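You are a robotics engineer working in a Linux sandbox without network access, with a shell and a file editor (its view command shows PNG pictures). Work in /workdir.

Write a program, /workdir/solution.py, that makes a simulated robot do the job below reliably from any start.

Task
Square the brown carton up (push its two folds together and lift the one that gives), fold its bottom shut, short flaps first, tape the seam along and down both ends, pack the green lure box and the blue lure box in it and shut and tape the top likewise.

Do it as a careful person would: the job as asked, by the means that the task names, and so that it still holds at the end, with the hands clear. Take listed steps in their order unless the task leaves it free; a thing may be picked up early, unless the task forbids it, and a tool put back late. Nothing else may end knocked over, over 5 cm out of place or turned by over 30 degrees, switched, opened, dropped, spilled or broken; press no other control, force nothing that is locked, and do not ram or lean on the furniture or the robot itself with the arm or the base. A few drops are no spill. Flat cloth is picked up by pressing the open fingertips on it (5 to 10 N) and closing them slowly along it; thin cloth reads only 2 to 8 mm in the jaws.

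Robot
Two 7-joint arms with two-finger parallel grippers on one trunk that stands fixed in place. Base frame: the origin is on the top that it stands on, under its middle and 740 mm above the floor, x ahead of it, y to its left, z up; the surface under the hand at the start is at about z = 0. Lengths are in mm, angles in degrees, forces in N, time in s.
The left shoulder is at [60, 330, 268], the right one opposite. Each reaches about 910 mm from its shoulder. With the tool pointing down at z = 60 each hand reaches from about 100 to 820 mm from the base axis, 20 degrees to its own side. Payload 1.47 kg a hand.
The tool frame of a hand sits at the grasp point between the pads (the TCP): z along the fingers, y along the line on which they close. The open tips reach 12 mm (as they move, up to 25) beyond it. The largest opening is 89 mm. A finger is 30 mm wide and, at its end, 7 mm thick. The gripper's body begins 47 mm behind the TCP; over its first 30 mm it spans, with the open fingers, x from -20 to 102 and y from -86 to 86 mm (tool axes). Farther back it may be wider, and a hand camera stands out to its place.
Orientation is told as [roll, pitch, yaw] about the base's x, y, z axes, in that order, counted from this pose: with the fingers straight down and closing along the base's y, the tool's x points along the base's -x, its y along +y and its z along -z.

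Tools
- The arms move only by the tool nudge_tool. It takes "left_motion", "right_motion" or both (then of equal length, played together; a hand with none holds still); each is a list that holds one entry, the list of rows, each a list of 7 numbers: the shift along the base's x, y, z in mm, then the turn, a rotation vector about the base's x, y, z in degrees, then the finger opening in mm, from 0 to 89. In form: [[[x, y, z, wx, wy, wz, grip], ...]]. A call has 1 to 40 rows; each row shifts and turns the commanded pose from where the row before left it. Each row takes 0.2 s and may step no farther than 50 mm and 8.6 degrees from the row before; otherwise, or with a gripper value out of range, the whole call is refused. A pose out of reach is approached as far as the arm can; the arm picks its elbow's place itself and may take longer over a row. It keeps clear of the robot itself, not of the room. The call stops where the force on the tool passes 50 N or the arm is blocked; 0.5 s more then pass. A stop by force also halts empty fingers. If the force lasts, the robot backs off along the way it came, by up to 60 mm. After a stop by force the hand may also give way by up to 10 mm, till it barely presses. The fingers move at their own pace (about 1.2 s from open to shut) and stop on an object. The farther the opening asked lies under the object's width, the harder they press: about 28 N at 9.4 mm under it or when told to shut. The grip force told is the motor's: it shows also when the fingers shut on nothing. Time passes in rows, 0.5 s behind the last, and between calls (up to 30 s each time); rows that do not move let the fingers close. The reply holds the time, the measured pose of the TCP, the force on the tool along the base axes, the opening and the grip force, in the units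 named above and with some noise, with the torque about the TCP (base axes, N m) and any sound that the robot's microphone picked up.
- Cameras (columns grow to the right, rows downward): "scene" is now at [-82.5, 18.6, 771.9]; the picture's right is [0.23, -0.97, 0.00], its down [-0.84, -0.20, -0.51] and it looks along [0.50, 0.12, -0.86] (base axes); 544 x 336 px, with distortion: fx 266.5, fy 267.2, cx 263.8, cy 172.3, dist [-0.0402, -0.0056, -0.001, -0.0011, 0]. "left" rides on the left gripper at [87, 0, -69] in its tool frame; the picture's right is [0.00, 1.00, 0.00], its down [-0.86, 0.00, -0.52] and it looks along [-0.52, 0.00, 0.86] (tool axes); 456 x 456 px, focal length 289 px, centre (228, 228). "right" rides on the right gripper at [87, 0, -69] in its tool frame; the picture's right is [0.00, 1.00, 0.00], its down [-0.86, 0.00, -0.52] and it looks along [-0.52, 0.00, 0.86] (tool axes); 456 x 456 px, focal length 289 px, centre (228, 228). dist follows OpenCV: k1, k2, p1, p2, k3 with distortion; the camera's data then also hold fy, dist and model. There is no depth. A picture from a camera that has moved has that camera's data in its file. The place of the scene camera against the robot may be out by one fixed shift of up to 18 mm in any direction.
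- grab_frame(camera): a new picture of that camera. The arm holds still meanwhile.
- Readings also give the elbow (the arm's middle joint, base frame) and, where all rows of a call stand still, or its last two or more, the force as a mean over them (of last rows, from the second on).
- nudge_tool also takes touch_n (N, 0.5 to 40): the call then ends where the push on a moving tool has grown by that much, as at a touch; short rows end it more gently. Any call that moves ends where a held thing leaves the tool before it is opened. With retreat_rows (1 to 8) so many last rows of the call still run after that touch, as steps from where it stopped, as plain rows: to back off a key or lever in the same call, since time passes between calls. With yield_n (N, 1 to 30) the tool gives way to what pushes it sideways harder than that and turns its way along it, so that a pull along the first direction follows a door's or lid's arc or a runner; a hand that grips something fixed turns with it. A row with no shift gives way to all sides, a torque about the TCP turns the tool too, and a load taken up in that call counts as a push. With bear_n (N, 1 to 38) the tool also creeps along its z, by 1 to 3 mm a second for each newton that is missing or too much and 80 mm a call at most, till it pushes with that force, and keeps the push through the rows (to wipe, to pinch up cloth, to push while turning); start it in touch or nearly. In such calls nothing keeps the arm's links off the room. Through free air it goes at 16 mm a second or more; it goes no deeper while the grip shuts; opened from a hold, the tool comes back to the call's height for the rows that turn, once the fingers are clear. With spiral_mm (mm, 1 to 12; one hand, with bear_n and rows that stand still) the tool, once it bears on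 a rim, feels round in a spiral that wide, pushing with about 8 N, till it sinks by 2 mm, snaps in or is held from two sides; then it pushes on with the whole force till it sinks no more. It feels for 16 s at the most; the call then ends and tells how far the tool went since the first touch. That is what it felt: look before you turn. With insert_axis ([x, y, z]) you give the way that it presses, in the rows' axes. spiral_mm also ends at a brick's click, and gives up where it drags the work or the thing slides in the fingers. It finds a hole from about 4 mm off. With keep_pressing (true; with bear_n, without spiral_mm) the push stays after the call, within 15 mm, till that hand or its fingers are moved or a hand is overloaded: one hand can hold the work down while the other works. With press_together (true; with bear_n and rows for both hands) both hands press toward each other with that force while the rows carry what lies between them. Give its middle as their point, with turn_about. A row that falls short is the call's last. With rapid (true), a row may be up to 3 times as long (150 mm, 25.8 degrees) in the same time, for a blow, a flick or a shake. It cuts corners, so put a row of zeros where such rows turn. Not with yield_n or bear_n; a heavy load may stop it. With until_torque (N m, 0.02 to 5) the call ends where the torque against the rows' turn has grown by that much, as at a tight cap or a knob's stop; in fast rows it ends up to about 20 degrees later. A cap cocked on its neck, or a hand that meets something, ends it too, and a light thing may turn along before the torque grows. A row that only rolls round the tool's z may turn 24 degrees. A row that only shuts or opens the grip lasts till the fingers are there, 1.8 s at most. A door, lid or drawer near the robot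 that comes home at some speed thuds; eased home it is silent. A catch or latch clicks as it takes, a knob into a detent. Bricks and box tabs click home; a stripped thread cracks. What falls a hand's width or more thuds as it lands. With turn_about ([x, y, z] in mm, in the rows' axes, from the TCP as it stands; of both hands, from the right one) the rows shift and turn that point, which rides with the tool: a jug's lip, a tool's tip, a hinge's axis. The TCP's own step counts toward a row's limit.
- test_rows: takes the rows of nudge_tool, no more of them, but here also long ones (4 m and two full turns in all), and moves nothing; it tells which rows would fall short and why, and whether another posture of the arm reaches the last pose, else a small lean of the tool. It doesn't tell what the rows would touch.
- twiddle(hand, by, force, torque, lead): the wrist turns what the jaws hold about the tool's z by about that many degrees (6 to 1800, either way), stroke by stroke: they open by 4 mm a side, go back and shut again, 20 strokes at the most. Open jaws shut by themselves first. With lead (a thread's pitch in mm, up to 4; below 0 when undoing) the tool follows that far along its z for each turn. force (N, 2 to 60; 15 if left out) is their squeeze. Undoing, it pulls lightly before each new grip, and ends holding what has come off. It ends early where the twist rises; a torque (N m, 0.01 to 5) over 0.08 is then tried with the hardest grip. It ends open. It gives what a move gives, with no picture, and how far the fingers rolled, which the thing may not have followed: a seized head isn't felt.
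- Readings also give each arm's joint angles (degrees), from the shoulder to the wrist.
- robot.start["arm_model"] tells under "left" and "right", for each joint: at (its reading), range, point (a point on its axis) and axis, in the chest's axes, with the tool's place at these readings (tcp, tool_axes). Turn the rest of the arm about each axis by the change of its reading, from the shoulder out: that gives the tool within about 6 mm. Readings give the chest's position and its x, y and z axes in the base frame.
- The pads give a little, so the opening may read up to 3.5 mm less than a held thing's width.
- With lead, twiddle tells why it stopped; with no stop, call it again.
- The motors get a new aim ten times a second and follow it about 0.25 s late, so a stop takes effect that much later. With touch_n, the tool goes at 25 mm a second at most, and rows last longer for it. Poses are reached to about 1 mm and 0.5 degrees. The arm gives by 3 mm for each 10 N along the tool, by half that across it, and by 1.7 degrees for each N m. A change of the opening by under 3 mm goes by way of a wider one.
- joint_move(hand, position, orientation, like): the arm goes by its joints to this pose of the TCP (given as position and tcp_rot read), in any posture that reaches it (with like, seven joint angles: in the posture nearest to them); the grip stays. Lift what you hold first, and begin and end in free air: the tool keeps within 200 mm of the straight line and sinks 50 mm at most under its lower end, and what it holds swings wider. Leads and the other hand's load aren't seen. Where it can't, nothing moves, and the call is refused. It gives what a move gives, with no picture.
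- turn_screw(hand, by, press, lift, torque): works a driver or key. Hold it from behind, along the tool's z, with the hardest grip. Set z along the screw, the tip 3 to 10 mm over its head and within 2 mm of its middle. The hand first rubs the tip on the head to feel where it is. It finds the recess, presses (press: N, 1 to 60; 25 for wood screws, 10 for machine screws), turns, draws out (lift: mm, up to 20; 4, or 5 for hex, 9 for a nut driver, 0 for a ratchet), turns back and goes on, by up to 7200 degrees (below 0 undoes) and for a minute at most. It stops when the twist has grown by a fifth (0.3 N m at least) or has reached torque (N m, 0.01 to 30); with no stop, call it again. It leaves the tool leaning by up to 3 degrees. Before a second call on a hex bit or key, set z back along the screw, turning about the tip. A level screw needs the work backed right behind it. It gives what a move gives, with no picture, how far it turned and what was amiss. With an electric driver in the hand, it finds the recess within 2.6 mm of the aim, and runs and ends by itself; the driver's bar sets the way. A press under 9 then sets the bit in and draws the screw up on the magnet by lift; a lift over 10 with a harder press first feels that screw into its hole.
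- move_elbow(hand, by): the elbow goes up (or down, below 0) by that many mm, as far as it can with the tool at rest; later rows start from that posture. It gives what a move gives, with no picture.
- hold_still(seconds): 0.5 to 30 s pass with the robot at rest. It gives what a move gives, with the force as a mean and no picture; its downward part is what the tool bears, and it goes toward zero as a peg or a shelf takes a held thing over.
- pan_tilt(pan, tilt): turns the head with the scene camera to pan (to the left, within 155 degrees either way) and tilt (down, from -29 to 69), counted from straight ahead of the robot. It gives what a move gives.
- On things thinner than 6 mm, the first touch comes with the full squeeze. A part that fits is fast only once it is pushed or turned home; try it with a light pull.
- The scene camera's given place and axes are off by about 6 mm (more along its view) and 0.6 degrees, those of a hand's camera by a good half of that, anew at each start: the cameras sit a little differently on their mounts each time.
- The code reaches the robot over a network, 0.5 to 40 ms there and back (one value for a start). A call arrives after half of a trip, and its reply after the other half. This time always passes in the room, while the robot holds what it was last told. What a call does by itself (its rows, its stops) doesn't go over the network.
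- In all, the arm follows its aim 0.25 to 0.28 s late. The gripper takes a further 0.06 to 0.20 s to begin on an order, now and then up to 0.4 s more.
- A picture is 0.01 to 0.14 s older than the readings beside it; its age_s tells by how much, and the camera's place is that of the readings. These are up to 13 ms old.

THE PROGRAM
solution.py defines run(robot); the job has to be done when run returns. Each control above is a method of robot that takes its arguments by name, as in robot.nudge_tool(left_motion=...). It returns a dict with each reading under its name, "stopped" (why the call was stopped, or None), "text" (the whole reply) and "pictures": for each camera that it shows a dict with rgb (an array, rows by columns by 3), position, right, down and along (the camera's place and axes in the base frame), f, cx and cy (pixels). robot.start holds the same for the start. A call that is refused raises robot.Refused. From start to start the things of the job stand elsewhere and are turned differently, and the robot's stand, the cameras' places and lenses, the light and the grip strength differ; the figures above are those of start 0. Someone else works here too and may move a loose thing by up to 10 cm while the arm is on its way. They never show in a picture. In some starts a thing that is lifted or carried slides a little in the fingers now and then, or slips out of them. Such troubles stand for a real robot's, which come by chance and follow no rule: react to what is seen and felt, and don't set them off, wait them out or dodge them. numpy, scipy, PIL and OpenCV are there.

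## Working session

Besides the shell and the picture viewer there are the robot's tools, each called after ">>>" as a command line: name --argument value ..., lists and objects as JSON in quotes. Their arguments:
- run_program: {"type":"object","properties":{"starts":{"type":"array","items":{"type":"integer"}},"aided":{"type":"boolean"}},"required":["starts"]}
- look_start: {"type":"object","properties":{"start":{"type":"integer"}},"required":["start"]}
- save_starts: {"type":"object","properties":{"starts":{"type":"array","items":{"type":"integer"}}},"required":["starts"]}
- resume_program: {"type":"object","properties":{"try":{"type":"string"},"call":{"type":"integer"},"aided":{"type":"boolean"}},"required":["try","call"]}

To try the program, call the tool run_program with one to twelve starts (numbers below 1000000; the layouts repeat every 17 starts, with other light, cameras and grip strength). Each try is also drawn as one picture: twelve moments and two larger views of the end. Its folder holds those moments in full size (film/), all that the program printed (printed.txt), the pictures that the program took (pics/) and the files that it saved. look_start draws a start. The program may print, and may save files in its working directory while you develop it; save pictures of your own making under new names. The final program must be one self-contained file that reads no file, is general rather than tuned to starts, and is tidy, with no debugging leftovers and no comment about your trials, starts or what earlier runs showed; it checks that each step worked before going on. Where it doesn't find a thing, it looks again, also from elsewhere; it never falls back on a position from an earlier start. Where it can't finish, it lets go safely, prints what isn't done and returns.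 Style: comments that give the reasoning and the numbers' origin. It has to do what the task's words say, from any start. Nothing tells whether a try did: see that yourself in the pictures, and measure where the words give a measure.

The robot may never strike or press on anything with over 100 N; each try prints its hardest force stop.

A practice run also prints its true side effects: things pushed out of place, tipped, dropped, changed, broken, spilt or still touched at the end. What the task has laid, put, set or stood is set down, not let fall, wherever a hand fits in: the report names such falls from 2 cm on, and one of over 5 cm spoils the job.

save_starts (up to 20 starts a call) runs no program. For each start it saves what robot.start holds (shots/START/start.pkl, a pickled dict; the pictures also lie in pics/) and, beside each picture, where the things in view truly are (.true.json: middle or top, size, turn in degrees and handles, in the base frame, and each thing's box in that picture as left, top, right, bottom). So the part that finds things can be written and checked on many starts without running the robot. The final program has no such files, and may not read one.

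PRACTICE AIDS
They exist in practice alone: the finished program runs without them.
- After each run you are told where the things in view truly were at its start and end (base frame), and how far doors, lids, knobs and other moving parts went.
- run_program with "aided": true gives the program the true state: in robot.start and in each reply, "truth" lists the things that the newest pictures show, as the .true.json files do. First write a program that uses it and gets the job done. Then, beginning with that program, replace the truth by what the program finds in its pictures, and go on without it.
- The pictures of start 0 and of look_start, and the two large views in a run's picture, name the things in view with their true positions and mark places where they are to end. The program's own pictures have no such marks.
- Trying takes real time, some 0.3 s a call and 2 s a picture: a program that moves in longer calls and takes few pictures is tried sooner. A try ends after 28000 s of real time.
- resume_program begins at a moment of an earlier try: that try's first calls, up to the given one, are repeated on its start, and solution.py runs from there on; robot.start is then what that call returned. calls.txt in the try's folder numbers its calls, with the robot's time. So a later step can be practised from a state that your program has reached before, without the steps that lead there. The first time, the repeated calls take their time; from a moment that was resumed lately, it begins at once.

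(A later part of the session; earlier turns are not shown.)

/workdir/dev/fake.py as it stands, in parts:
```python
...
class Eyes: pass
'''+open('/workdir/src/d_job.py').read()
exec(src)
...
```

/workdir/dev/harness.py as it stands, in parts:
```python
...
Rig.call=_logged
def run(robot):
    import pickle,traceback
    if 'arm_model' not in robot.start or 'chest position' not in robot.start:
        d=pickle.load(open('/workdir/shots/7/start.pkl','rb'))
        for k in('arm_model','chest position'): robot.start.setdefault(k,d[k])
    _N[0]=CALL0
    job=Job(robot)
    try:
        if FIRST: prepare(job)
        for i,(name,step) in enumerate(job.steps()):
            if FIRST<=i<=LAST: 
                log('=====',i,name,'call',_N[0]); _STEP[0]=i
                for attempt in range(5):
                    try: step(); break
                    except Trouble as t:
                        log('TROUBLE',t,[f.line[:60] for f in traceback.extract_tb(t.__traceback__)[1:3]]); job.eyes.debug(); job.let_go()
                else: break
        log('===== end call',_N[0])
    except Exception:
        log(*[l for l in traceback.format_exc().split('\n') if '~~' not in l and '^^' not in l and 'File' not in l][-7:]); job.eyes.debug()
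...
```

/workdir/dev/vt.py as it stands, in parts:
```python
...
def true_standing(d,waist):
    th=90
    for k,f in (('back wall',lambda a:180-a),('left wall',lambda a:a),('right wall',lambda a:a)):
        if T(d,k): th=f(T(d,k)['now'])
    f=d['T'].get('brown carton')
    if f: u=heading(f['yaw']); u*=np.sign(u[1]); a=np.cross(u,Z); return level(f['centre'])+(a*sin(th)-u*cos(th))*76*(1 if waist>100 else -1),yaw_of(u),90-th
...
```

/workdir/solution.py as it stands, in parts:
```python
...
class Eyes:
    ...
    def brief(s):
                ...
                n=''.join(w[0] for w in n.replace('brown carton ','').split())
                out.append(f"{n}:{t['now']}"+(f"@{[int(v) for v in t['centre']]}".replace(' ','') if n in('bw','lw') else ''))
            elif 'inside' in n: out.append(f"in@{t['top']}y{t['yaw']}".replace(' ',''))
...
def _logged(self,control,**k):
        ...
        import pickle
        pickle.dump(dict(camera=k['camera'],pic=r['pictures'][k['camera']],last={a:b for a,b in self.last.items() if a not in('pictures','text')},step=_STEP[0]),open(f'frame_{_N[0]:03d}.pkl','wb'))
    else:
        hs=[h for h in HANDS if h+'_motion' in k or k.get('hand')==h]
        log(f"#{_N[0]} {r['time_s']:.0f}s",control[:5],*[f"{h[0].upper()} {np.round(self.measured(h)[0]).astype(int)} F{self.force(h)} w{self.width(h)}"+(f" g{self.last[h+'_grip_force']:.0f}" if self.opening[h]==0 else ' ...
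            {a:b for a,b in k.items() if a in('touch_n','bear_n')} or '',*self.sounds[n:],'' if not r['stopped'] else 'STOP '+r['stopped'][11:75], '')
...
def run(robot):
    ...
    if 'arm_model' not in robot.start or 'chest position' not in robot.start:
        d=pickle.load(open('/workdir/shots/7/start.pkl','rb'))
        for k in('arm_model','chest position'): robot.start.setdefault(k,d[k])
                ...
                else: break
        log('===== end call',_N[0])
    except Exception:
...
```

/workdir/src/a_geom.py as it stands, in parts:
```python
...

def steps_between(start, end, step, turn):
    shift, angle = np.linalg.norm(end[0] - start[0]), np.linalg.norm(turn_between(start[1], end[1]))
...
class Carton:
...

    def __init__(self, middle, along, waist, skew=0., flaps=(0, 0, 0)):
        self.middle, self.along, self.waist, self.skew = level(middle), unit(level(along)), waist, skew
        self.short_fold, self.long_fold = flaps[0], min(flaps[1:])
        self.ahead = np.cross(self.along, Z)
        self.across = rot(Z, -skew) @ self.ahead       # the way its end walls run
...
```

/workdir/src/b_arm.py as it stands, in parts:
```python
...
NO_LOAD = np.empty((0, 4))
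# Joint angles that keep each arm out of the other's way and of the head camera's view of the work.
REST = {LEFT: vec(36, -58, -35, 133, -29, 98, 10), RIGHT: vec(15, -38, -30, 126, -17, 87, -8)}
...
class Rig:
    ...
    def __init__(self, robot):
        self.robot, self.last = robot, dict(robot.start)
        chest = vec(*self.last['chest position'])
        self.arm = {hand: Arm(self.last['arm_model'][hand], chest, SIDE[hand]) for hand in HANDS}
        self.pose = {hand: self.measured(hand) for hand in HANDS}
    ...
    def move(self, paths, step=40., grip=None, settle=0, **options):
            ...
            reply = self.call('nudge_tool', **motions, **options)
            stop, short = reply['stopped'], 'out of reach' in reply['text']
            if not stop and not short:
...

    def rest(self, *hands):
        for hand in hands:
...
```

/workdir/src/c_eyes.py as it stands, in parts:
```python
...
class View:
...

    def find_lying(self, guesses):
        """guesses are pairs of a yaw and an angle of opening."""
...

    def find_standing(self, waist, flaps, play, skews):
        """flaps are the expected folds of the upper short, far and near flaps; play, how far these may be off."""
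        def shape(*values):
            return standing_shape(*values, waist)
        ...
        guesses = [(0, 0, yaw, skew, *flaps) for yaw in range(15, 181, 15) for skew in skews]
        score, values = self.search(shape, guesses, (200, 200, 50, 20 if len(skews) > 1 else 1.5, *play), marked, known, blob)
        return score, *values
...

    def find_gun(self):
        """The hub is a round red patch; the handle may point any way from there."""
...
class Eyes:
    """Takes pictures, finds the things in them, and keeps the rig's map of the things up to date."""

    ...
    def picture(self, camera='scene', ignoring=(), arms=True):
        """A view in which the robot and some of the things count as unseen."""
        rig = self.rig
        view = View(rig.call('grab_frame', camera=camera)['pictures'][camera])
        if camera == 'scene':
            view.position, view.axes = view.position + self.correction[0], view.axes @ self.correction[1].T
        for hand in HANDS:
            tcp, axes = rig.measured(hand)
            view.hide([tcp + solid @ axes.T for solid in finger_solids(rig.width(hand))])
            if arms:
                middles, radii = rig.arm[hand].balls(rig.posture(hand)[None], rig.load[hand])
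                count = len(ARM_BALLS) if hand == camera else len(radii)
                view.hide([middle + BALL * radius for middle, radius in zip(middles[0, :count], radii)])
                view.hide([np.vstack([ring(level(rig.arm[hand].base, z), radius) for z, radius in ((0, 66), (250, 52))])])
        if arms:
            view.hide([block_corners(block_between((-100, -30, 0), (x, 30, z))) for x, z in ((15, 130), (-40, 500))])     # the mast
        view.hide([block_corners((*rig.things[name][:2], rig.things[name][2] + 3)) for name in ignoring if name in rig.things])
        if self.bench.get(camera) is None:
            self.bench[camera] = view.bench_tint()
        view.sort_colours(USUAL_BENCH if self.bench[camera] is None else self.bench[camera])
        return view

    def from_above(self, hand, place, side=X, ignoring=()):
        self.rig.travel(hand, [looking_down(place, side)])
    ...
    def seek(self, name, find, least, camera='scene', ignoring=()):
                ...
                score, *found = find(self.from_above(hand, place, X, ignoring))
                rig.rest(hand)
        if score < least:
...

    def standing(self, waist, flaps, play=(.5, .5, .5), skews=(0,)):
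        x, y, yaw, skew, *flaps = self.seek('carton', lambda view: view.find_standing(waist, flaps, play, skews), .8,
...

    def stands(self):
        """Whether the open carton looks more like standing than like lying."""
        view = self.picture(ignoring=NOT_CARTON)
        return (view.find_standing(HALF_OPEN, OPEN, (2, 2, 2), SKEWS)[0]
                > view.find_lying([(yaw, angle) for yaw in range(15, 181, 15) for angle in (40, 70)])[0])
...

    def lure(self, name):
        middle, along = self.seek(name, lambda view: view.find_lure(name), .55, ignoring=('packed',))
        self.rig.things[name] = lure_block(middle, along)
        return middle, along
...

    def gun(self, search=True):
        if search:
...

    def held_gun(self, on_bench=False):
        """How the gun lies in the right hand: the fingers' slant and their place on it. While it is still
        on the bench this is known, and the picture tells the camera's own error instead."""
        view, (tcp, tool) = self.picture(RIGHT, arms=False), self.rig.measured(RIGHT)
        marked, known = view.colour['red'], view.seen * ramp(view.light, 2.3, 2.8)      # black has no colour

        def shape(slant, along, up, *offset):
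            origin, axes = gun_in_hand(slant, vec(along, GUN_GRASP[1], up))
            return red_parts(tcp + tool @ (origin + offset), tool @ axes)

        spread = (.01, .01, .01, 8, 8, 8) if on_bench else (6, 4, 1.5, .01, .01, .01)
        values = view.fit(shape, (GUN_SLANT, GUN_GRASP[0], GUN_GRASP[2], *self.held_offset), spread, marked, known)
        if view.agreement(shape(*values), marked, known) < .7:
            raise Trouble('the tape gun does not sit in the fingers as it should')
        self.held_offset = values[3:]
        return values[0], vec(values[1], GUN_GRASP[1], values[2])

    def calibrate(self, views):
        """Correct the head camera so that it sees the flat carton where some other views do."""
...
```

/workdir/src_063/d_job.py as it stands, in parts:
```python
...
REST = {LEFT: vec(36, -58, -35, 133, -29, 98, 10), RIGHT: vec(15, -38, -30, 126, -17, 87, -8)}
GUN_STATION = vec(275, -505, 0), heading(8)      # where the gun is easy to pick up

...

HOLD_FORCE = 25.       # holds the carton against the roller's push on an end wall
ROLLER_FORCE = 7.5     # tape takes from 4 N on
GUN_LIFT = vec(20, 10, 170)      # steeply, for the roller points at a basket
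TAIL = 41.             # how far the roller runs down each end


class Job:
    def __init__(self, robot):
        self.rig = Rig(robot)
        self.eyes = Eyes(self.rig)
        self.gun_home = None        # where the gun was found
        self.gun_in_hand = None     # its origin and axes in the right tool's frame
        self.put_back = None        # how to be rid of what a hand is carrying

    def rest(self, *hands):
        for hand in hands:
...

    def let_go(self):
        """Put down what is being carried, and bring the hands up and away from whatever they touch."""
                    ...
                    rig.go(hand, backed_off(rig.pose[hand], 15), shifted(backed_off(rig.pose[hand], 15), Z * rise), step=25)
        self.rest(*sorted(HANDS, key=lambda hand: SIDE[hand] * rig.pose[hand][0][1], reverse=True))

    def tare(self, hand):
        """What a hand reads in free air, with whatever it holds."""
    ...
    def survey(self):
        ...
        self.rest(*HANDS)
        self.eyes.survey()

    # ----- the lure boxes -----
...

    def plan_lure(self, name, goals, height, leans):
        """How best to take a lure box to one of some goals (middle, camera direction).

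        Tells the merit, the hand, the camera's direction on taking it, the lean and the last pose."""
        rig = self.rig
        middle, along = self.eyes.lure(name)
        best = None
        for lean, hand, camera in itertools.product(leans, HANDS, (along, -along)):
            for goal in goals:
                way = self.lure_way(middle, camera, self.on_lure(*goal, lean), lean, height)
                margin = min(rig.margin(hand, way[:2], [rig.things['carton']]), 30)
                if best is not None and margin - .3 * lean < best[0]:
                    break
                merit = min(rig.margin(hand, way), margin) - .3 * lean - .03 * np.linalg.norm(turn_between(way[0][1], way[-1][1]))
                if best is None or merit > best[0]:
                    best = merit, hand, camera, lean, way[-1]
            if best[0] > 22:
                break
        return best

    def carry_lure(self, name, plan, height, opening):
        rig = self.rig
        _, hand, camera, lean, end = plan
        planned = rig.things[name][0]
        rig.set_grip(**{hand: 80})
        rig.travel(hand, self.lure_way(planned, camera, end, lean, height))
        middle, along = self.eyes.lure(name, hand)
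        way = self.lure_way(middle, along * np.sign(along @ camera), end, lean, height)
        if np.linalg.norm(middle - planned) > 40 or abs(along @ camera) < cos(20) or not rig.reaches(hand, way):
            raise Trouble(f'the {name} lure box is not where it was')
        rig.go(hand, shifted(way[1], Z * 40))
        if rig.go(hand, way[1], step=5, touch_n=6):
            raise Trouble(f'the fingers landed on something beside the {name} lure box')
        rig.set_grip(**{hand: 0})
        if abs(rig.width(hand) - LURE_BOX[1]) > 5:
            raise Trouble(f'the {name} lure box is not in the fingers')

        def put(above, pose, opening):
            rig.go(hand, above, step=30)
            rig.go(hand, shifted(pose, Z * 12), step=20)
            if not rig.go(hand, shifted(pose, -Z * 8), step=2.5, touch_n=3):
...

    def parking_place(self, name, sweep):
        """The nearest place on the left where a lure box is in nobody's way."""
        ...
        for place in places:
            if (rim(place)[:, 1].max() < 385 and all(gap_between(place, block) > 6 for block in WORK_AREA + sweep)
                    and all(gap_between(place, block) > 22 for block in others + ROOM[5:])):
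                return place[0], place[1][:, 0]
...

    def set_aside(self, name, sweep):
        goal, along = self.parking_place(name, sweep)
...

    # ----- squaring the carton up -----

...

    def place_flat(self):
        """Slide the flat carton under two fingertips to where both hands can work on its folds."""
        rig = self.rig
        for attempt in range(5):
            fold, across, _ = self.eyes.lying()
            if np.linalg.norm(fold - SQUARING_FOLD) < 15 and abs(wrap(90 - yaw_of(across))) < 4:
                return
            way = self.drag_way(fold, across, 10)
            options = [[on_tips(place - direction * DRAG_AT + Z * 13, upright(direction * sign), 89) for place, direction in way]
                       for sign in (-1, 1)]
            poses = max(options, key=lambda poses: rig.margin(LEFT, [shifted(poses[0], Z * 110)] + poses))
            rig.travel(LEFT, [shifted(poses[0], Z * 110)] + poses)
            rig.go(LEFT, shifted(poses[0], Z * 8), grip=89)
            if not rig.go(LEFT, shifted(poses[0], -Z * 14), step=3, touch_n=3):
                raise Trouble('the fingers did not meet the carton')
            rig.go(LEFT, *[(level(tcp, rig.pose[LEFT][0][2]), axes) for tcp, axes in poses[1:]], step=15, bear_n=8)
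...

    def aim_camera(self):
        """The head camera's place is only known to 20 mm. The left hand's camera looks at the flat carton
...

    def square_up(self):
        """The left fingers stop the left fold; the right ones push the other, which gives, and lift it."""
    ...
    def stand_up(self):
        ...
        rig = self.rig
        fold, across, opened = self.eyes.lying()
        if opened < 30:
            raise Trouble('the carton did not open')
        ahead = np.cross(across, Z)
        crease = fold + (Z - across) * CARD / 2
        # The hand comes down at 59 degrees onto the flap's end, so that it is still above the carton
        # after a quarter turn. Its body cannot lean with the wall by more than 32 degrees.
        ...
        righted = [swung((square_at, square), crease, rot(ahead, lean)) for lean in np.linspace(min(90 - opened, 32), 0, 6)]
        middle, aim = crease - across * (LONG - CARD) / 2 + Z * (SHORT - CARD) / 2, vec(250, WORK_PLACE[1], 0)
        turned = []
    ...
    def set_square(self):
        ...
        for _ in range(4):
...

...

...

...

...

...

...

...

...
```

```bash
cd /workdir; python3 - <<'E'
def rep(a,b,n=1):
    global s
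    assert s.count(a)==n,(a,s.count(a)); s=s.replace(a,b)
def between(a,b,new):
    global s
    i=s.index(a); j=s.index(b,i); s=s[:i]+new+s[j:]
s=open('src/a_geom.py').read()
rep("skew=0., flaps=(0, 0, 0)):","skew=0., short_fold=0.):")
rep("        self.short_fold, self.long_fold = flaps[0], min(flaps[1:])\n","        self.short_fold = short_fold                   # how far its upper short flaps are folded in\n")
open('src/a_geom.py','w').write(s)

s=open('src/c_eyes.py').read()
between("    def find_standing(","        def shape(*values):",'''    def find_standing(self, waist, flaps, skews=(0,), play=.5):
        """flaps are the folds of the upper flaps; the short ones' may be off by play."""
''')
rep("1.5, *play), marked","1.5, play, .5, .5), marked")
between("    def standing(","    def stands(",'''    def standing(self, waist, flaps, **options):
        x, y, yaw, skew, short, *_ = self.seek('carton', lambda view: view.find_standing(waist, flaps, **options), .8,
                                               ignoring=NOT_CARTON)
        carton = Carton(vec(x, y, 0), heading(yaw % 180), waist, skew, short)
        self.rig.things['carton'] = carton.block(carton.top + FLAP * cos(min(flaps)))
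        return carton

''')
rep("OPEN, (2, 2, 2), SKEWS)","OPEN, SKEWS)")
rep('''    def lure(self, name):
        middle, along = self.seek(name, lambda view: view.find_lure(name), .55, ignoring=('packed',))
''','''    def lure(self, name):
        middle, along = self.seek(name, lambda view: view.find_lure(name), .55)
''')
rep('''    def gun(self, search=True):''','''    def holds_lure(self, carton, name):
        """Whether a lure box shows inside the open carton, to the head camera or from above."""
        inside = block_corners((carton.at(0, 0, carton.top / 2), carton.block(0)[1], vec(SHORT, LONG, carton.top) / 2 - 8))

        def shows(view):
            area = (view.paint([inside]) * view.colour[name] * view.seen).sum()
            return area * np.linalg.norm(view.position - carton.middle) ** 2 / view.focal.prod() > 500

        if shows(self.picture()):
            return True
        view = self.from_above(LEFT, carton.at(0, 0, 400))
        self.rig.rest(LEFT)
        return shows(view)

    def gun(self, search=True):''')
open('src/c_eyes.py','w').write(s)

s=open('src/d_job.py').read()
between("# Joint angles that keep","GUN_STATION","")
between("    def rest(self","    def let_go","")
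s=s.replace("self.rest(","rig.rest(")
s=s.replace("            self.eyes.debug()\n","").replace("        self.eyes.debug()\n","")
rep('''        self.put_back = None        # how to be rid of what a hand is carrying
''','''        self.put_back = None        # how to be rid of what a hand is carrying
        self.over_carton = set()    # the lure boxes that have been lifted to be packed
''')
rep('''        self.eyes.survey()
''','''        self.gun_home = self.eyes.gun()
        for name in LURES:
            self.eyes.lure(name)
        self.eyes.lying()

    def slide(self, hand, poses):
        """Draw something flat over the bench under the two open fingertips."""
        rig = self.rig
        rig.travel(hand, [shifted(poses[0], Z * 110)] + poses)
        rig.go(hand, shifted(poses[0], Z * 10), grip=89)
        if not rig.go(hand, shifted(poses[0], -Z * 14), step=3, touch_n=3):
            raise Trouble('the fingers met nothing to slide')
        rig.go(hand, *[(level(tcp, rig.pose[hand][0][2]), axes) for tcp, axes in poses[1:]], step=15, bear_n=8)
        rig.pose[hand] = rig.measured(hand)
        rig.shift(hand, Z * 120)
        rig.rest(hand)
''')
rep('''        if self.gun_home is None:
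            self.gun_home = seen
''','')
# lures
between("    def plan_lure(","    def parking_place",'''    def plan_lure(self, name, goals, height, leans):
        """How best to take a lure box to one of some goals (middle, camera direction).

        Tells the merit, the hand, the camera's direction on taking it, the lean and the last pose."""
        rig = self.rig
        middle, along = self.eyes.lure(name)
        others = [block for other, block in rig.things.items() if other != name]
        best = None
        for lean, hand, camera in itertools.product(leans, HANDS, (along, -along)):
            for goal in goals:
                way = self.lure_way(middle, camera, self.on_lure(*goal, lean), lean, height)
                jaws = way[1][0] + OPEN_JAWS[:, :3] @ way[1][1].T
                margin = min(rig.margin(hand, way[:2], [rig.things['carton']]), 30,
                             *(3 * (block_distance(jaws, block) - OPEN_JAWS[:, 3]).min() for block in others))
                if best is not None and margin - .3 * lean < best[0]:
                    break
                merit = min(rig.margin(hand, way), margin) - .3 * lean - .03 * np.linalg.norm(turn_between(way[0][1], way[-1][1]))
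                if best is None or merit > best[0]:
                    best = merit, hand, camera, lean, way[-1]
            if best[0] > 22:
                break
        return best

    def carry_lure(self, name, plan, height, opening):
        rig = self.rig
        _, hand, camera, lean, end = plan
        rig.set_grip(**{hand: 80})
        rig.travel(hand, self.lure_way(rig.things[name][0], camera, end, lean, height))
        seen = self.eyes.lure_below(hand, rig.things[name])
        way = seen and self.lure_way(seen[0], seen[1] * np.sign(seen[1] @ camera), end, lean, height)
        if not way or not rig.reaches(hand, way):
            raise Trouble(f'the {name} lure box is not where it was')
        rig.go(hand, shifted(way[1], Z * 45))
        if rig.go(hand, way[1], step=5, touch_n=6):
            raise Trouble(f'the fingers landed on something beside the {name} lure box')
        rig.set_grip(**{hand: 0})
        if abs(rig.width(hand) - LURE_BOX[1]) > 5:
            raise Trouble(f'the {name} lure box is not in the fingers')

        def put(above, pose, opening):
            rig.go(hand, above, step=30)
            rig.go(hand, shifted(pose, Z * 25), step=20)
            if not rig.go(hand, shifted(pose, -Z * 10), step=2.5, touch_n=3):
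                raise Trouble('the lure box found no ground')
            if rig.pose[hand][0][2] > pose[0][2] + 15:
                raise Trouble('the lure box has landed on something')
            self.put_back, rig.load[hand] = None, NO_LOAD
            rig.set_grip(**{hand: opening})
            rig.shift(hand, Z * max(height, 110), step=25)

        def put_back():
            if rig.holds(hand):
                rig.go(hand, (level(rig.pose[hand][0], way[2][0][2]), rig.pose[hand][1]), step=30)
                put(way[2], way[1], 75)

        del rig.things[name]
        rig.load[hand] = np.array([[x, 0, 20, 30] for x in (-60, 0, 60)])
        self.put_back = put_back
        rig.go(hand, way[2], step=30)
        put(way[3], end, opening)
        return hand

''')
between("    def set_aside(","    # ----- squaring",'''    def drag_lure(self, name, goal, direction):
        """Where the open jaws have no room beside a lure box, the fingertips draw it away by its top."""
        rig = self.rig
        middle, axes, _ = rig.things[name]
        turn = wrap(yaw_of(direction) - yaw_of(axes[:, 0]), 180)
        options = [(hand, lean, [on_tips(level(middle + (goal - middle) * t, LURE_BOX[2]),
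                                         upright(rot(Z, turn * t) @ axes[:, 1] * sign, lean), 89) for t in np.linspace(0, 1, 6)])
                   for hand in HANDS for sign in (1, -1) for lean in (5, 20, 35, -20, -35)]
        hand, _, poses = max(options, key=lambda option: min(rig.margin(
            option[0], [shifted(option[2][0], Z * 110)] + option[2], [rig.things['carton']]), 20) - abs(option[1]) / 10)
        self.slide(hand, poses)

    def set_aside(self, name, sweep):
        goal, along = self.parking_place(name, sweep)
        plan = self.plan_lure(name, [(goal, along), (goal, -along)], 42, (0, 14, 26))
        if plan[0] > 0:
            self.rig.rest(self.carry_lure(name, plan, 42, 75))
        else:
            self.drag_lure(name, goal, along)

    def make_room(self, sweep=()):
        """Set aside the lure boxes that lie where the carton is worked on, or on the blocks that it will sweep."""
        rig = self.rig
        for _ in range(4):
            for name in LURES:
                self.eyes.lure(name)
            in_the_way = [name for name in LURES if min(gap_between(rig.things[name], block) for block in (*WORK_AREA, *sweep)) < 0]
            if not in_the_way:
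                return
            self.set_aside(max(in_the_way, key=lambda name: rig.things[name][0][1]), sweep)
        raise Trouble('the lure boxes stay in the way')

''')
rep("all(gap_between(place, block) > 6 for block in WORK_AREA + sweep)","all(gap_between(place, block) > 14 for block in (*WORK_AREA, *sweep))")
between("    def place_flat(","    def aim_camera",'''    def place_flat(self):
        """Slide the flat carton to where both hands can work on its folds."""
        rig = self.rig
        for _ in range(5):
            self.make_room([flat_block(*place) for place in self.drag_way(*self.eyes.lying()[:2], 10)])
            fold, across, _ = self.eyes.lying()
            if np.linalg.norm(fold - SQUARING_FOLD) < 15 and abs(wrap(90 - yaw_of(across))) < 4:
                return fold, across
            way = self.drag_way(fold, across, 10)
            options = [[on_tips(place - direction * DRAG_AT + Z * 13, upright(direction * sign), 89) for place, direction in way]
                       for sign in (-1, 1)]
            self.slide(LEFT, max(options, key=lambda poses: rig.margin(LEFT, [shifted(poses[0], Z * 110)] + poses)))
        raise Trouble('the flat carton does not slide into place')

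''')
between('''        fold, across, _ = self.eyes.lying()
        views = []''',"    def square_up",'''        fold, across = self.place_flat()
        views = [self.eyes.from_above(LEFT, level(fold - across * FLAT / 2, 380), side, NOT_CARTON) for side in (X, -X)]
        self.rig.rest(LEFT)
        self.eyes.calibrate(views)

''')
rep('''        rig = self.rig
        fold, across, _ = self.eyes.lying()

        def edge_at''','''        rig = self.rig
        if self.eyes.lying(opened=True)[2] > 30:
            return
        fold, across = self.place_flat()

        def edge_at''')
rep('''        rig.rest(RIGHT, LEFT)

    def stand_up''','''        rig.rest(RIGHT, LEFT)
        if self.eyes.lying(opened=True)[2] < 30:
            raise Trouble('the carton did not open')

    def stand_up''')
rep('''        fold, across, opened = self.eyes.lying()
        if opened < 30:
            raise Trouble('the carton did not open')
        ahead = np.cross(across, Z)
        crease = fold + (Z - across) * CARD / 2
''','''        if self.eyes.stands():
            return
        self.make_room()
        fold, across, opened = self.eyes.lying(opened=True)
        ahead = np.cross(across, Z)
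        crease = fold + (across + Z) * CARD / 2
''')
rep("crease - across * (LONG - CARD) / 2 + Z * (SHORT - CARD) / 2","crease - across * (LONG + CARD) / 2 + Z * (SHORT + CARD) / 2")
rep('''        rig.rest(LEFT)

    def set_square''','''        rig.rest(LEFT)
        if not self.eyes.stands():
            raise Trouble('the carton does not stand')

    def set_square''')
rep('''            carton = self.eyes.standing(HALF_OPEN, skewed=True)
            if abs(carton.skew) < 3 and carton.in_place():
                return
            self.shear(carton, 0 if abs(carton.skew) < 3 else''','''            carton = self.eyes.standing(HALF_OPEN, OPEN, skews=SKEWS)
            if abs(carton.skew) < 3.5 and carton.in_place():
                return
            self.make_room()
            self.shear(carton, 0 if abs(carton.skew) < 3.5 else''')
between('''        carton = self.eyes.standing(HALF_OPEN)
        self.fold_pair(carton, {LEFT: carton.along''',"    def fold_top",'''        for _ in range(3):
            carton = self.eyes.standing(HALF_OPEN, (45, 0, 0), play=40)
            if carton.short_fold > 20:
                return
            self.fold_pair(carton, {LEFT: carton.along, RIGHT: -carton.along}, 12, 0, 60, 150, 65)
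        raise Trouble('the short flaps stay up')

    def fold_long_flaps(self):
        carton = self.eyes.standing(HALF_OPEN, SHORT_IN)
        self.fold_pair(carton, {LEFT: -carton.ahead, RIGHT: carton.ahead}, 14, 60, 52, 78, 35)

''')
rep('''outward[hand] * 30 + Z * 100)] for hand in HANDS})
''','''outward[hand] * 30 + Z * 100)] for hand in HANDS})
        rig.rest(RIGHT, LEFT)
''')
rep('''        carton = self.eyes.standing(HALF_SHUT)
        along, ahead''','''        carton = self.eyes.standing(HALF_SHUT, OPEN)
        along, ahead''')
rep('''        rig.wait(3)
        rig.move({hand: [flap(a)''','''        rig.wait(3)
        if np.linalg.norm(rig.force(LEFT)) < 2:
            raise Trouble('a hand has missed its flap')
        rig.move({hand: [flap(a)''')
# gun
rep("        seen = self.eyes.gun()\n","        seen = self.eyes.gun(search=False)\n")
rep('''        """The fingers slant by 40 degrees along the handle, so that the wrist is above the gun while taping."""
''','')
rep("GUN_GRASP, upright(forward, -40)","GUN_GRASP, upright(forward, -GUN_SLANT)")
between("        del rig.things['gun']","    def tidy_gun",'''        self.hold_gun(*self.eyes.held_gun(on_bench=True))
        del rig.things['gun']
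        self.put_back = lambda: rig.holds(RIGHT) and self.return_gun(*place)
        rig.go(RIGHT, lifted, step=25, settle=4)

    def hold_gun(self, slant, grasp):
        origin, axes = self.gun_in_hand = gun_in_hand(slant, grasp)
        self.rig.load[RIGHT] = np.array([[*(origin + axes @ vec(*at)), radius] for *at, radius in GUN_BALLS])

    def check_gun(self):
        """The gun may have turned or slid in the fingers, and tape only takes if the roller lies flat."""
        slant, grasp = self.eyes.held_gun()
        self.hold_gun(slant, grasp)
        if abs(slant - GUN_SLANT) > 8 or np.linalg.norm(grasp - GUN_GRASP) > 12:
            raise Trouble('the tape gun has slid in the fingers')

    def return_gun(self, place, forward):
        rig = self.rig
        with contextlib.suppress(Trouble):
            self.hold_gun(*self.eyes.held_gun())
        origin, axes = self.gun_in_hand
        tool = gun_axes(forward) @ axes.T
        end = place - tool @ origin, tool
        rig.travel(RIGHT, [shifted(end, GUN_LIFT), shifted(end, Z * 20), end, backed_off(end, 45)])
        rig.go(RIGHT, shifted(end, Z * 20), step=30)
        if not rig.shift(RIGHT, -Z * 45, step=3, touch_n=5):
            raise Trouble('the tape gun found no ground')
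        self.put_back, rig.load[RIGHT] = None, NO_LOAD
        rig.set_grip(right=55)
        rig.go(RIGHT, backed_off(rig.pose[RIGHT], 40), shifted(backed_off(rig.pose[RIGHT], 45), Z * 50), step=25)
        rig.rest(RIGHT)

''')
between("    def roller_at(","    # ----- turning over",'''    def gun_at(self, carton, along, height, rise):
        """The right hand's pose for the roller's middle over the seam's line and above the top. The gun
        moves to the right, and its handle has risen so far from that way."""
        forward, axle = carton.along * cos(rise) - Z * sin(rise), np.cross(carton.along, Z)
        origin, axes = self.gun_in_hand
        tool = np.column_stack([forward, np.cross(axle, forward), axle]) @ axes.T
        return carton.at(0, along, carton.top + height) - tool @ (origin + axes @ ROLLER_AT), tool

    def roll(self, by, count, push, stiffness, free):
        """Roll along in some stretches, and set the roller's push anew after each."""
        rig = self.rig
        rig.press(RIGHT, push, ROLLER_FORCE, stiffness, 30, free)
        for _ in range(count):
            rig.shift(RIGHT, by / count, step=6, settle=2)
            rig.press(RIGHT, push, ROLLER_FORCE, stiffness, 12, free)

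    def bring_gun(self, carton):
        """To the start of the tack, in a posture from which the whole strip can be laid as well."""
        stations = [(-70, 90, 45), (-10, 12, 45), (-190, 80, 45), *TO_LEFT_END, (ROLLER_OUT, 15, 80), (-END, 12, 45),
                    (-ROLLER_OUT, -TAIL, 40), (-ROLLER_OUT - 110, 110, 40)]
        self.rig.travel(RIGHT, [self.gun_at(carton, *station) for station in stations], mind_other=False)

    def tack(self, carton):
        """The left hand shuts the long flaps, and a short piece of tape takes over from it."""
        rig = self.rig

        def shutting(angle):
            """A fingertip on each long flap, 50 from its crease."""
            opening = min(SHORT - 100 * sin(angle), 89)
            return on_tips(carton.at(0, 80, carton.top + 50 * cos(angle)), upright(carton.along, 14), opening), opening

        rig.set_grip(left=89)
        rig.travel(LEFT, [shifted(shutting(0)[0], Z * 60), shutting(90)[0]])
        for angle in (30, 45, 57, 70, 85):
            pose, opening = shutting(angle)
            rig.go(LEFT, pose, grip=opening, step=8)
        rig.press(LEFT, -Z, HOLD_FORCE, 3, 30)
        if abs(rig.measured(LEFT)[0][2] - shutting(90)[0][0][2]) > 7:
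            raise Trouble('the long flaps do not lie flat')
        self.bring_gun(carton)
        self.check_gun()
        rig.go(RIGHT, self.gun_at(carton, -10, 22, 45), step=25)
        rig.sounds.clear()
        self.roll(-carton.along * 90, 2, -Z, 1.8, self.tare(RIGHT))
        rig.go(RIGHT, self.gun_at(carton, -110, 30, 45), self.gun_at(carton, -190, 80, 45), step=20)
        rig.shift(LEFT, Z * 60, step=20)
        if rig.sounds.count('rip') < 2:       # the roll gives one for about each 25 mm
            raise Trouble('the tape did not take')
        rig.things['carton'] = carton.block(carton.top)

    def strip(self, carton):
        """One strip up the left end, along the seam and down the right end."""
        rig = self.rig
        way, out = -carton.along, ROLLER_OUT

        def through(*stations, step):
            rig.go(RIGHT, *[self.gun_at(carton, *station) for station in stations], step=step)

        # The left hand bears on the near flap's crease, where the gun passes it.
        hold = on_tips(carton.at(-66, 20, carton.top), upright(-carton.ahead, 28), 89)
        rig.set_grip(left=89)
        rig.travel(LEFT, [shifted(hold, Z * 60), hold])
        rig.go(LEFT, shifted(hold, Z * 3), step=15)
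        rig.press(LEFT, -Z, HOLD_FORCE, 3, 30)
        self.check_gun()
        through(*TO_LEFT_END, step=30)
        free = self.tare(RIGHT)
        rig.sounds.clear()
        self.roll(Z * (TAIL - 12), 2, way, 1.2, free)
        # Round each corner the roller is lifted off, for it would jam on the step between wall and flaps.
        through((out + 4, -12, 92), (out + 4, 18, 80), (END - 17, 18, 55), step=12)
        began = 'rip' in rig.sounds
        self.roll(way * (2 * END - 30), 5, -Z, 1.9, free)
        through((13 - END, 18, 50), (-out - 4, 18, 40), (-out - 4, -13, 40), step=12)
        whole = began and 'snap' not in rig.sounds
        self.roll(-Z * (TAIL - 13), 2, -way, 1.7, free)
        # Drawn off the wall, the tape parts on the blade.
        through((-out - 30, -TAIL, 40), (-out - 80, 70 - TAIL, 40), (-out - 110, 110, 40), step=20)
        rig.go(LEFT, shifted(hold, Z * 30), shifted(hold, Z * 80), step=20)
        rig.rest(LEFT)
        if not whole:
            raise Trouble('the tape did not run from end to end')

    def tape(self, waist):
        rig = self.rig
        tacked = self.eyes.taped(self.eyes.standing(waist, AJAR)).sum() >= 5
        self.take_gun()
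        carton = self.eyes.standing(waist, SHUT if tacked else AJAR)
        if tacked:
            self.bring_gun(carton)
        else:
            self.tack(carton)
        self.strip(carton)
        self.put_back()
        self.eyes.gun()
        if not self.eyes.taped(self.eyes.standing(waist, SHUT)).all():
            raise Trouble('the seam is not taped all along')

''')
rep('''        carton = self.eyes.standing(HALF_OPEN)
        squeeze =''','''        self.make_room()
        carton = self.eyes.standing(HALF_OPEN, SHUT)      # its outline is the same either way up
        if not self.eyes.taped(carton).any():
            return
        squeeze =''')
rep('''        rig.rest(RIGHT, LEFT)

    def pack''','''        rig.rest(RIGHT, LEFT)
        if self.eyes.taped(self.eyes.standing(HALF_SHUT, OPEN)).any():
            raise Trouble('the carton has not turned over')

    def pack''')
between("        for _ in range(2):\n            carton = self.eyes.standing(HALF_SHUT)","    def steps",'''        rig = self.rig
        for _ in range(3):
            carton = self.eyes.standing(HALF_SHUT, OPEN)
            middle, along = carton.at(0, 0, 2 * CARD + LURE_BOX[2] * (LURES.index(name) + .5)), rot(Z, 30) @ carton.along
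            if name in self.over_carton and self.eyes.holds_lure(carton, name):
                break
            plan = self.plan_lure(name, [(middle - carton.along * 6 * sign, along * sign) for sign in (1, -1)], 190, (0,))
            if plan[0] < 5:
                self.set_aside(name, ())
                continue
            self.over_carton.add(name)
            hand = self.carry_lure(name, plan, 190, 56)
            seen = self.eyes.lure_below(hand, lure_block(middle, along))
            rig.rest(hand)
            if seen:
                break
        else:
            raise Trouble(f'the {name} lure box is not in the carton')
        rig.things[name] = lure_block(middle, along)

''')
between("    def steps","('square the carton up'",'''    def steps(self):
        return [('look over the bench', self.survey), ('slide the carton into place and set the head camera', self.aim_camera),
                ''')
rep('''TAIL = 41.             # how far the roller runs down each end
''','''TAIL = 41.             # how far the roller runs down each end
ROLLER_OUT = END + ROLLER_RADIUS
# The gun's way back over the carton, as stations: along the seam, above the top, rise of the handle.
TO_LEFT_END = [(-100, 60, 45), (END, 45, 60), (ROLLER_OUT + 20, 10, 82), (ROLLER_OUT + 10, -TAIL, 92)]
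# Balls round the fingertips and knuckles of jaws that are 80 open.
OPEN_JAWS = np.array([[x, side * y, z, radius] for side in (1, -1)
                      for x, y, z, radius in ((-9, 44, 5, 6), (9, 44, 5, 6), (0, 50, -25, 16), (0, 62, -60, 22))])
''')
open('src/d_job.py','w').write(s)
open('src/e_run.py','w').write('''

def run(robot):
    """Do the steps in their order. Each looks first, so one that went wrong is simply tried again."""
    job = Job(robot)
    steps = job.steps()
    for index, (name, step) in enumerate(steps):
        for _ in range(ATTEMPTS):
            try:
                step()
                break
            except (Trouble, robot.Refused) as trouble:
                print(f'Could not {name}: {trouble}.')
                job.recover()
        else:
            print('Not done:', '; '.join(name for name, _ in steps[index:]))
            return
    print('The carton is packed and taped.')
''')
s=open('src/d_job.py').read()
rep('''    def tare(self''','''    def recover(self):
        for _ in range(3):
            try:
                return self.let_go()
            except (Trouble, self.rig.robot.Refused) as trouble:
                print(f'Could not get the hands clear: {trouble}.')

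    def tare(self''')
rep("HOLD_FORCE = 25. ","ATTEMPTS = 5\nHOLD_FORCE = 25. ")
open('src/d_job.py','w').write(s)
E
python3 -m pyflakes --version 2>/dev/null; cat src/a_geom.py src/b_arm.py src/c_eyes.py src/d_job.py src/e_run.py > /tmp/all.py; python3 -m py_compile /tmp/all.py; tail -12 src/d_job.py; sed -n 1,30p dev/scan.py
```

```text
        else:
            raise Trouble(f'the {name} lure box is not in the carton')
        rig.things[name] = lure_block(middle, along)

    def steps(self):
        return [('look over the bench', self.survey), ('slide the carton into place and set the head camera', self.aim_camera),
                ('square the carton up', self.square_up), ('stand it bottom up', self.stand_up),
                ('set it square', self.set_square), ('fold the short bottom flaps', self.fold_short_flaps),
                ('fold the long bottom flaps', self.fold_long_flaps), ('tape the bottom', lambda: self.tape(HALF_OPEN)),
                ('turn the carton over', self.turn_over), ('pack the green lure box', lambda: self.pack('green')),
                ('pack the blue lure box', lambda: self.pack('blue')), ('fold the top', self.fold_top),
                ('tape the top', lambda: self.tape(HALF_SHUT)), ('put the tape gun back', self.tidy_gun)]
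import sys; sys.argv=['x','-v']
import fake
from fake import *
fake.Fake.joint_move.__globals__['VERB']=False
import builtins
for wp in ((300,-35),(300,-70),(320,-70),(280,-60)):
    fake.WORK_PLACE[:2]=wp; print(wp)
    r=Fake(0); r.dragged=True; job=Job.__new__(Job); job.rig=r.rig=Rig(r); job.eyes=FE(job.rig,0); job.survey()
    for i in (7,11):
        r.worst={}; r.held={1:50,9:50,7:22,11:22}.get(i,3.6); err=''
        try: job.steps()[i][1]()
        except Trouble as e:
            import traceback; err='!! '+str(e)+' / '.join(src.split('\n')[f.lineno-1].strip()[:70] for f in traceback.extract_tb(e.__traceback__)[1:-1] if f.name!='<lambda>')
            job.rig.load[RIGHT]=np.empty((0,4)); r.q={h:vec(0,-40,0,130,0,86,0) for h in HANDS}; job.rig.last.update(r.rep()); job.rig.pose={h:job.rig.measured(h) for h in HANDS}
        print('  ',i,{k:(v[0] if v[0]>8 else v) for k,v in r.worst.items()},err)
```

```bash
cd /workdir; sed -i 's/all(gap_between(place, block) > 22 for block in others/all(gap_between(place, block) > 28 for block in others/; s/        if plan\[0\] > 0:/        if plan[0] > -5:/' src/d_job.py
cat > dev/harness.py <<'E'

_log=open('log.txt','w')
np.set_printoptions(precision=1,suppress=True,linewidth=220)
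def log(*a):
    _log.write(' '.join(f'{v:.1f}' if isinstance(v,float) else str(v) for v in a)+'\n'); _log.flush()
_N=[0];_STEP=[0];_T={}
_call=Rig.call
def _brief():
    out=[]
    for n,t in _T.items():
        if 'brown carton ' in n and 'now' in t:
            if 'left wall' in n or 'right wall' in n or (abs(t['now'])<4 and 'flap' in n): continue
            out.append(''.join(w[0] for w in n.replace('brown carton ','').split())+f":{t['now']}")
        elif n=='brown carton' or 'lure' in n or 'gun' in n: out.append(f"{n[:5]}@{[int(v) for v in t['centre']]}y{t['yaw']:.0f}t{t.get('tilt',0):.0f}".replace(' ',''))
    return ' '.join(sorted(out))
def _logged(self,control,**k):
    n=len(self.sounds); r=_call(self,control,**k); _N[0]+=1
    if control=='grab_frame':
        import pickle
        _T.clear(); _T.update({t['name']:t for t in r.get('truth',[])})
        pickle.dump(dict(camera=k['camera'],pic=r['pictures'][k['camera']],last={a:b for a,b in self.last.items() if a not in('pictures','text')},step=_STEP[0],things=dict(self.things),load=dict(self.load),cal=(_JOB[0].eyes.correction,_JOB[0].eyes.bench)),open(f'frame_{_N[0]:03d}.pkl','wb'))
        log(f"#{_N[0]} {r['time_s']:.0f}s pic",k['camera'],_brief())
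    else:
        hs=[h for h in HANDS if h+'_motion' in k or k.get('hand')==h]
        log(f"#{_N[0]} {r['time_s']:.0f}s",control[:5],*[f"{h[0].upper()} {np.round(self.measured(h)[0]).astype(int)} F{self.force(h)} w{self.width(h)}"+(f" g{self.last[h+'_grip_force']:.0f}" if self.opening[h]==0 else '')+(f" q{self.posture(h).astype(int)}" if control=='joint_move' else '') for h in hs],
            {a:b for a,b in k.items() if a in('touch_n','bear_n')} or '',*self.sounds[n:],'' if not r['stopped'] else 'STOP '+r['stopped'][11:75], '')
        if 'out of reach' in r['text']: log('   !!',[l for l in r['text'].split('\n') if 'out of reach' in l],self.posture(LEFT),self.posture(RIGHT))
    return r
Rig.call=_logged
def _f(v):
    if isinstance(v,(tuple,list)): return '('+' '.join(_f(x) for x in v)+')'
    if isinstance(v,np.ndarray): return f'y{yaw_of(v):.1f}' if v.shape==(3,) and abs(np.linalg.norm(v)-1)<1e-6 else ''.join(str(int(x)) for x in v) if v.dtype==bool else str(v) if v.ndim==1 else '..'
    return f'{v:.2f}' if isinstance(v,(float,np.floating)) else str(v)
def _spy(cls,name):
    f=getattr(cls,name)
    def g(*a,**k):
        r=f(*a,**k); log('   >',name,*[x for x in a[1:2] if isinstance(x,str)],_f(r)); return r
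    setattr(cls,name,g)
for _n in('find_lying','find_standing','find_lure','find_gun'): _spy(View,_n)
for _n in('taped','lure_below','holds_lure','held_gun'): _spy(Eyes,_n)
for _n in('plan_lure','parking_place','drag_lure'): _spy(Job,_n)
_JOB=[None]; _init=Job.__init__; _steps=Job.steps
def _i(self,robot): _init(self,robot); _JOB[0]=self
Job.__init__=_i
def _wrap(i,name,f):
    def g():
        import traceback
        log('=====',i,name,'call',_N[0]); _STEP[0]=i
        try: f(); after(_JOB[0],i)
        except Trouble as t:
            log('TROUBLE',t,[f.line[:60] for f in traceback.extract_tb(t.__traceback__)[1:3]]); _JOB[0].rig.call('grab_frame',camera='scene'); raise
    return name,g
def _s(self):
    if FIRST: prepare(self)
    return [_wrap(i,*s) for i,s in enumerate(_steps(self)) if FIRST<=i<=LAST]
Job.steps=_s
def after(job,i): pass
_run=run
def run(robot):
    import pickle,traceback
    if 'arm_model' not in robot.start or 'chest position' not in robot.start:
        d=pickle.load(open('/workdir/shots/7/start.pkl','rb'))
        for k in('arm_model','chest position'): robot.start.setdefault(k,d[k])
    _N[0]=CALL0
    try: _run(robot); log('===== end call',_N[0])
    except Exception:
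        log(*[l for l in traceback.format_exc().split('\n') if '~~' not in l and '^^' not in l and 'File' not in l][-7:]); log('Traceback')
def prepare(job):
    import pickle,glob
    d=pickle.load(open([f for f in sorted(glob.glob(f'/workdir/runs/{FROM}/frame_*.pkl')) if int(f[-7:-4])<=CALL0][-1],'rb'))
    job.eyes.correction,job.eyes.bench=d['cal']; job.rig.things=d['things']; job.gun_home=GUN_STATION
    for h in HANDS:
        if job.rig.last[h+'_grip_force']>10: job.rig.opening[h]=0
E
cat > dev/b <<'E'
#!/bin/bash
# b first last call0 [extra files]: build solution.py (FROM=run for resumes)
cd /workdir; f=$1; l=$2; c=$3; shift 3
( cat src/a_geom.py src/b_arm.py src/c_eyes.py src/d_job.py src/e_run.py dev/harness.py; for x in "$@"; do cat dev/$x; done; echo "FIRST,LAST,CALL0,FROM=$f,$l,$c,'$FROM'" ) > solution.py; python3 -m py_compile solution.py && echo ok
E
cd dev; cat > t6.py <<'E'
from vt import *
exec(open('/workdir/src/d_job.py').read())
d=next(frames('063',step=(9,),cam=('right',))); rig=eyes_for(d).rig
def way_for(origin, forward):
    grasp = origin + gun_axes(forward) @ GUN_GRASP, upright(forward, -GUN_SLANT)
    return [shifted(backed_off(grasp, 45), Z * 45), backed_off(grasp, 45), grasp, shifted(grasp, GUN_LIFT)]
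for yaw in (-5,8,20):
  for y in (-490,-510,-530): print(yaw,y,[int(rig.margin(RIGHT,way_for(vec(x,y,0),heading(yaw)))) for x in (180,210,240,260,275,290,305)])
cal=calibrated('063')
for d in frames('063',step=(9,),cam=('right',)):
    t=T(d,'tape gun')
    if not t or t['centre'][2]<40 or d['run'][-2:] not in('10','t0','t2','t5','t9','t3'): continue
    e=ceyes(d,cal); h=true_held(d,e.rig)
    if h is None: continue
    tb=np.degrees(np.arctan2(h[1][2,0],h[1][0,0])); g=-h[1].T@h[0]
    if not e.held_offset.any():
        GUN_SLANT=tb; GUN_GRASP=vec(g[0],-17,g[2]); e.held_gun(True); print(d['id'],'offset',e.held_offset)
    print('   ',f'{tb:.1f}',g,e.held_gun())
E
python3 t6.py
```

```text
-5 -490 [-37, -999, -999, -999, -999, -999, -999]
-5 -510 [1, -21, -999, -999, -999, -999, -999]
-5 -530 [14, 4, 9, 6, 5, 8, 8]
8 -490 [20, 21, 16, 13, 14, 16, 17]
8 -510 [35, 31, 27, 25, 24, 28, 29]
8 -530 [39, 38, 37, 37, 38, 39, 39]
20 -490 [39, 39, 39, 39, 39, 39, 39]
20 -510 [19, 19, 19, 19, 19, 19, 19]
20 -530 [0, 0, 0, 0, 0, 0, 0]
063/0#151 offset [ 7.7  3.8 -1.9]
    46.8 [-52.5 -16.8  29.8] (np.float64(47.948560885532686), array([-49. , -17. ,  27.1]))
    47.1 [-52.6 -17.1  30.1] (np.float64(45.83499861179549), array([-50.3, -17. ,  31.3]))
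    47.0 [-52.8 -16.3  30.1] (np.float64(47.81658348068906), array([-49.7, -17. ,  27.9]))
063/2#135 offset [-0.2 -4.1 -0.3]
    43.1 [-50.2 -17.2  32.2] (np.float64(43.32872294042745), array([-51.8, -17. ,  35.8]))
    47.7 [-52.1 -17.1  31.4] (np.float64(50.14000461048385), array([-52.2, -17. ,  30.8]))
    47.7 [-53.1 -17.5  31.3] (np.float64(47.82088505858258), array([-55. , -17. ,  36.8]))
063/3#146 offset [ 4.1 -2.5  0.8]
    46.5 [-51.1 -17.2  31.3] (np.float64(44.62894594357675), array([-52.2, -17. ,  33.8]))
    47.1 [-52.7 -17.3  30.8] (np.float64(47.927167454195164), array([-50.4, -17. ,  29.1]))
    47.1 [-53.3 -16.6  31.1] (np.float64(45.30114139223428), array([-53.2, -17. ,  33.9]))
063/5#116 offset [ 0.4 -5.1 -0.5]
    46.0 [-52.  -16.8  31.4] (np.float64(45.23109507029099), array([-51.3, -17. ,  32.2]))
    47.0 [-52.4 -17.3  31.3] (np.float64(46.56197171493741), array([-51.7, -17. ,  33. ]))
    47.2 [-53.2 -17.   31.2] (np.float64(47.478575499345936), array([-52.2, -17. ,  31.1]))
063/9#128 offset [-1.9  4.6  6.2]
    43.1 [-51.3 -17.7  32.3] (np.float64(45.324116230258966), array([-50.9, -17. ,  31.6]))
    47.0 [-52.7 -17.7  30.4] (np.float64(47.5658350889133), array([-54.5, -17. ,  35.9]))
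    47.2 [-53.5 -16.6  31.1] (np.float64(49.20194911259557), array([-53.8, -17. ,  32.3]))
```

```bash
cd /workdir; python3 - <<'E'
s=open('src/c_eyes.py').read()
a=s.index("    def held_gun("); b=s.index("    def calibrate(")
s=s[:a]+'''    def held_gun(self, on_bench=False):
        """How the gun lies in the right hand, from its hub: the fingers' slant and their place on it. While
        it is still on the bench this is known, and the picture tells the camera's own error instead."""
        view, (tcp, tool) = self.picture(RIGHT, arms=False), self.rig.measured(RIGHT)
        marked = view.colour['red']

        def hub(slant, slid, offset):
            origin, axes = gun_in_hand(slant, GUN_GRASP + X * slid)
            return red_parts(tcp + tool @ (origin + offset), tool @ axes)[:1]

        if on_bench:
            self.held_offset = view.fit(lambda *offset: hub(GUN_SLANT, 0, offset), (0, 0, 0), (8, 8, 8), marked, view.seen)
        slant, slid = view.fit(lambda *values: hub(*values, self.held_offset), (GUN_SLANT, 0), (6, 6), marked, view.seen)
        if view.agreement(hub(slant, slid, self.held_offset), marked, view.seen) < .75:
            raise Trouble('the tape gun does not sit in the fingers as it should')
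        return slant, GUN_GRASP + X * slid

'''+s[b:]
open('src/c_eyes.py','w').write(s)
E
sed -i 's/GUN_STATION = vec(275, -505, 0), heading(8) /GUN_STATION = vec(270, -510, 0), heading(13)/' src/d_job.py; cd dev; sed -i '/^for yaw in/,+1d; s/ or d\[.run.\]\[-2:\] not in([^)]*)//' t6.py; sed -i "s/print('   ',f'{tb:.1f}',g,e.held_gun())/r=e.held_gun(); o,A=gun_in_hand(*r); print('   ',f'{tb:.1f} {r[0]:.1f}',(o+A@ROLLER_AT-h[0]-h[1]@ROLLER_AT)@A,end='')/; s/print(d\['id'\],'offset',e.held_offset)/print('\\\\n',d['id'],e.held_offset,end='')/" t6.py; python3 t6.py
```

```text
 063/11#128 [ 1.2 -0.4 -8.2]    42.3 45.4 [ 0.1 -0.4 -9.8]    47.2 49.5 [ 0.8 -0.9 -8.4]    47.2 50.1 [  1.4   0.4 -10.4]
 063/12#116 [-0.7 -1.   1.8]    44.4 45.5 [-1.1  0.  -4.7]    46.5 46.9 [-1.7 -0.1 -3.5]    47.2 47.4 [-1.4  0.8 -2.7]
 063/0#151 [ 7.9  3.5 -1.2]    46.8 45.5 [-1.4  0.2  2.5]    47.1 45.1 [-2.3 -0.1  5.5]    47.0 45.3 [-1.5  0.7  4.6]
 063/1#123 [ 5.5  0.4 -6.3]    42.1 45.3 [  0.4  -0.5 -11.2]    46.3 48.9 [  0.6   0.1 -10.2]    46.8 49.1 [ 0.6  0.7 -8.8]
 063/2#135 [-0.2 -3.6 -1. ]    43.1 45.4 [ 0.8 -0.2 -7. ]    47.7 49.9 [ 0.9 -0.1 -7.6]    47.7 50.1 [ 0.8 -0.5 -8.6]
 063/3#146 [ 4.2 -2.4  1. ]    46.5 45.5 [-0.  -0.2  3.2]    47.1 45.9 [-1.7 -0.3  3.2]    47.1 46.6 [-0.9  0.4  1.2]
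 063/4#116 [ 3.6 -2.5 -2.4]    44.2 45.4 [ 1.3  0.1 -4.4]    47.1 47.7 [ 0.6  0.4 -3.3]    46.6 48.0 [ 1.4  0.1 -5.9]
 063/5#116 [ 0.6 -5.  -0.4]    46.0 45.5 [-0.9  0.2  1.6]    47.0 46.3 [-1.8 -0.3  2.1]    47.2 47.0 [-1.2 -0.   0.7]
 063/6#128 [ 2.  -1.2 -1. ]    43.6 45.4 [ 0.3 -0.  -5.8]    47.1 48.3 [ 0.7 -0.6 -4.5]    46.8 48.8 [ 0.9  0.4 -7. ]
 063/8#145 [ 2.1 -0.8 -1.2]    43.6 45.4 [-0.8 -0.1 -5.8]    46.7 48.7 [-0.3  0.1 -7. ]    47.5 49.5 [ 0.9 -0.2 -7.7]
 063/9#128 [-1.9  3.6  6.3]    43.1 45.4 [-0.4 -0.7 -7. ]    47.0 49.3 [ 0.3 -0.7 -8.8]    47.2 49.5 [ 0.4  0.4 -8.5]
```

```bash
cd /workdir/dev; ./b 0 13 0
```

```text
ok
```

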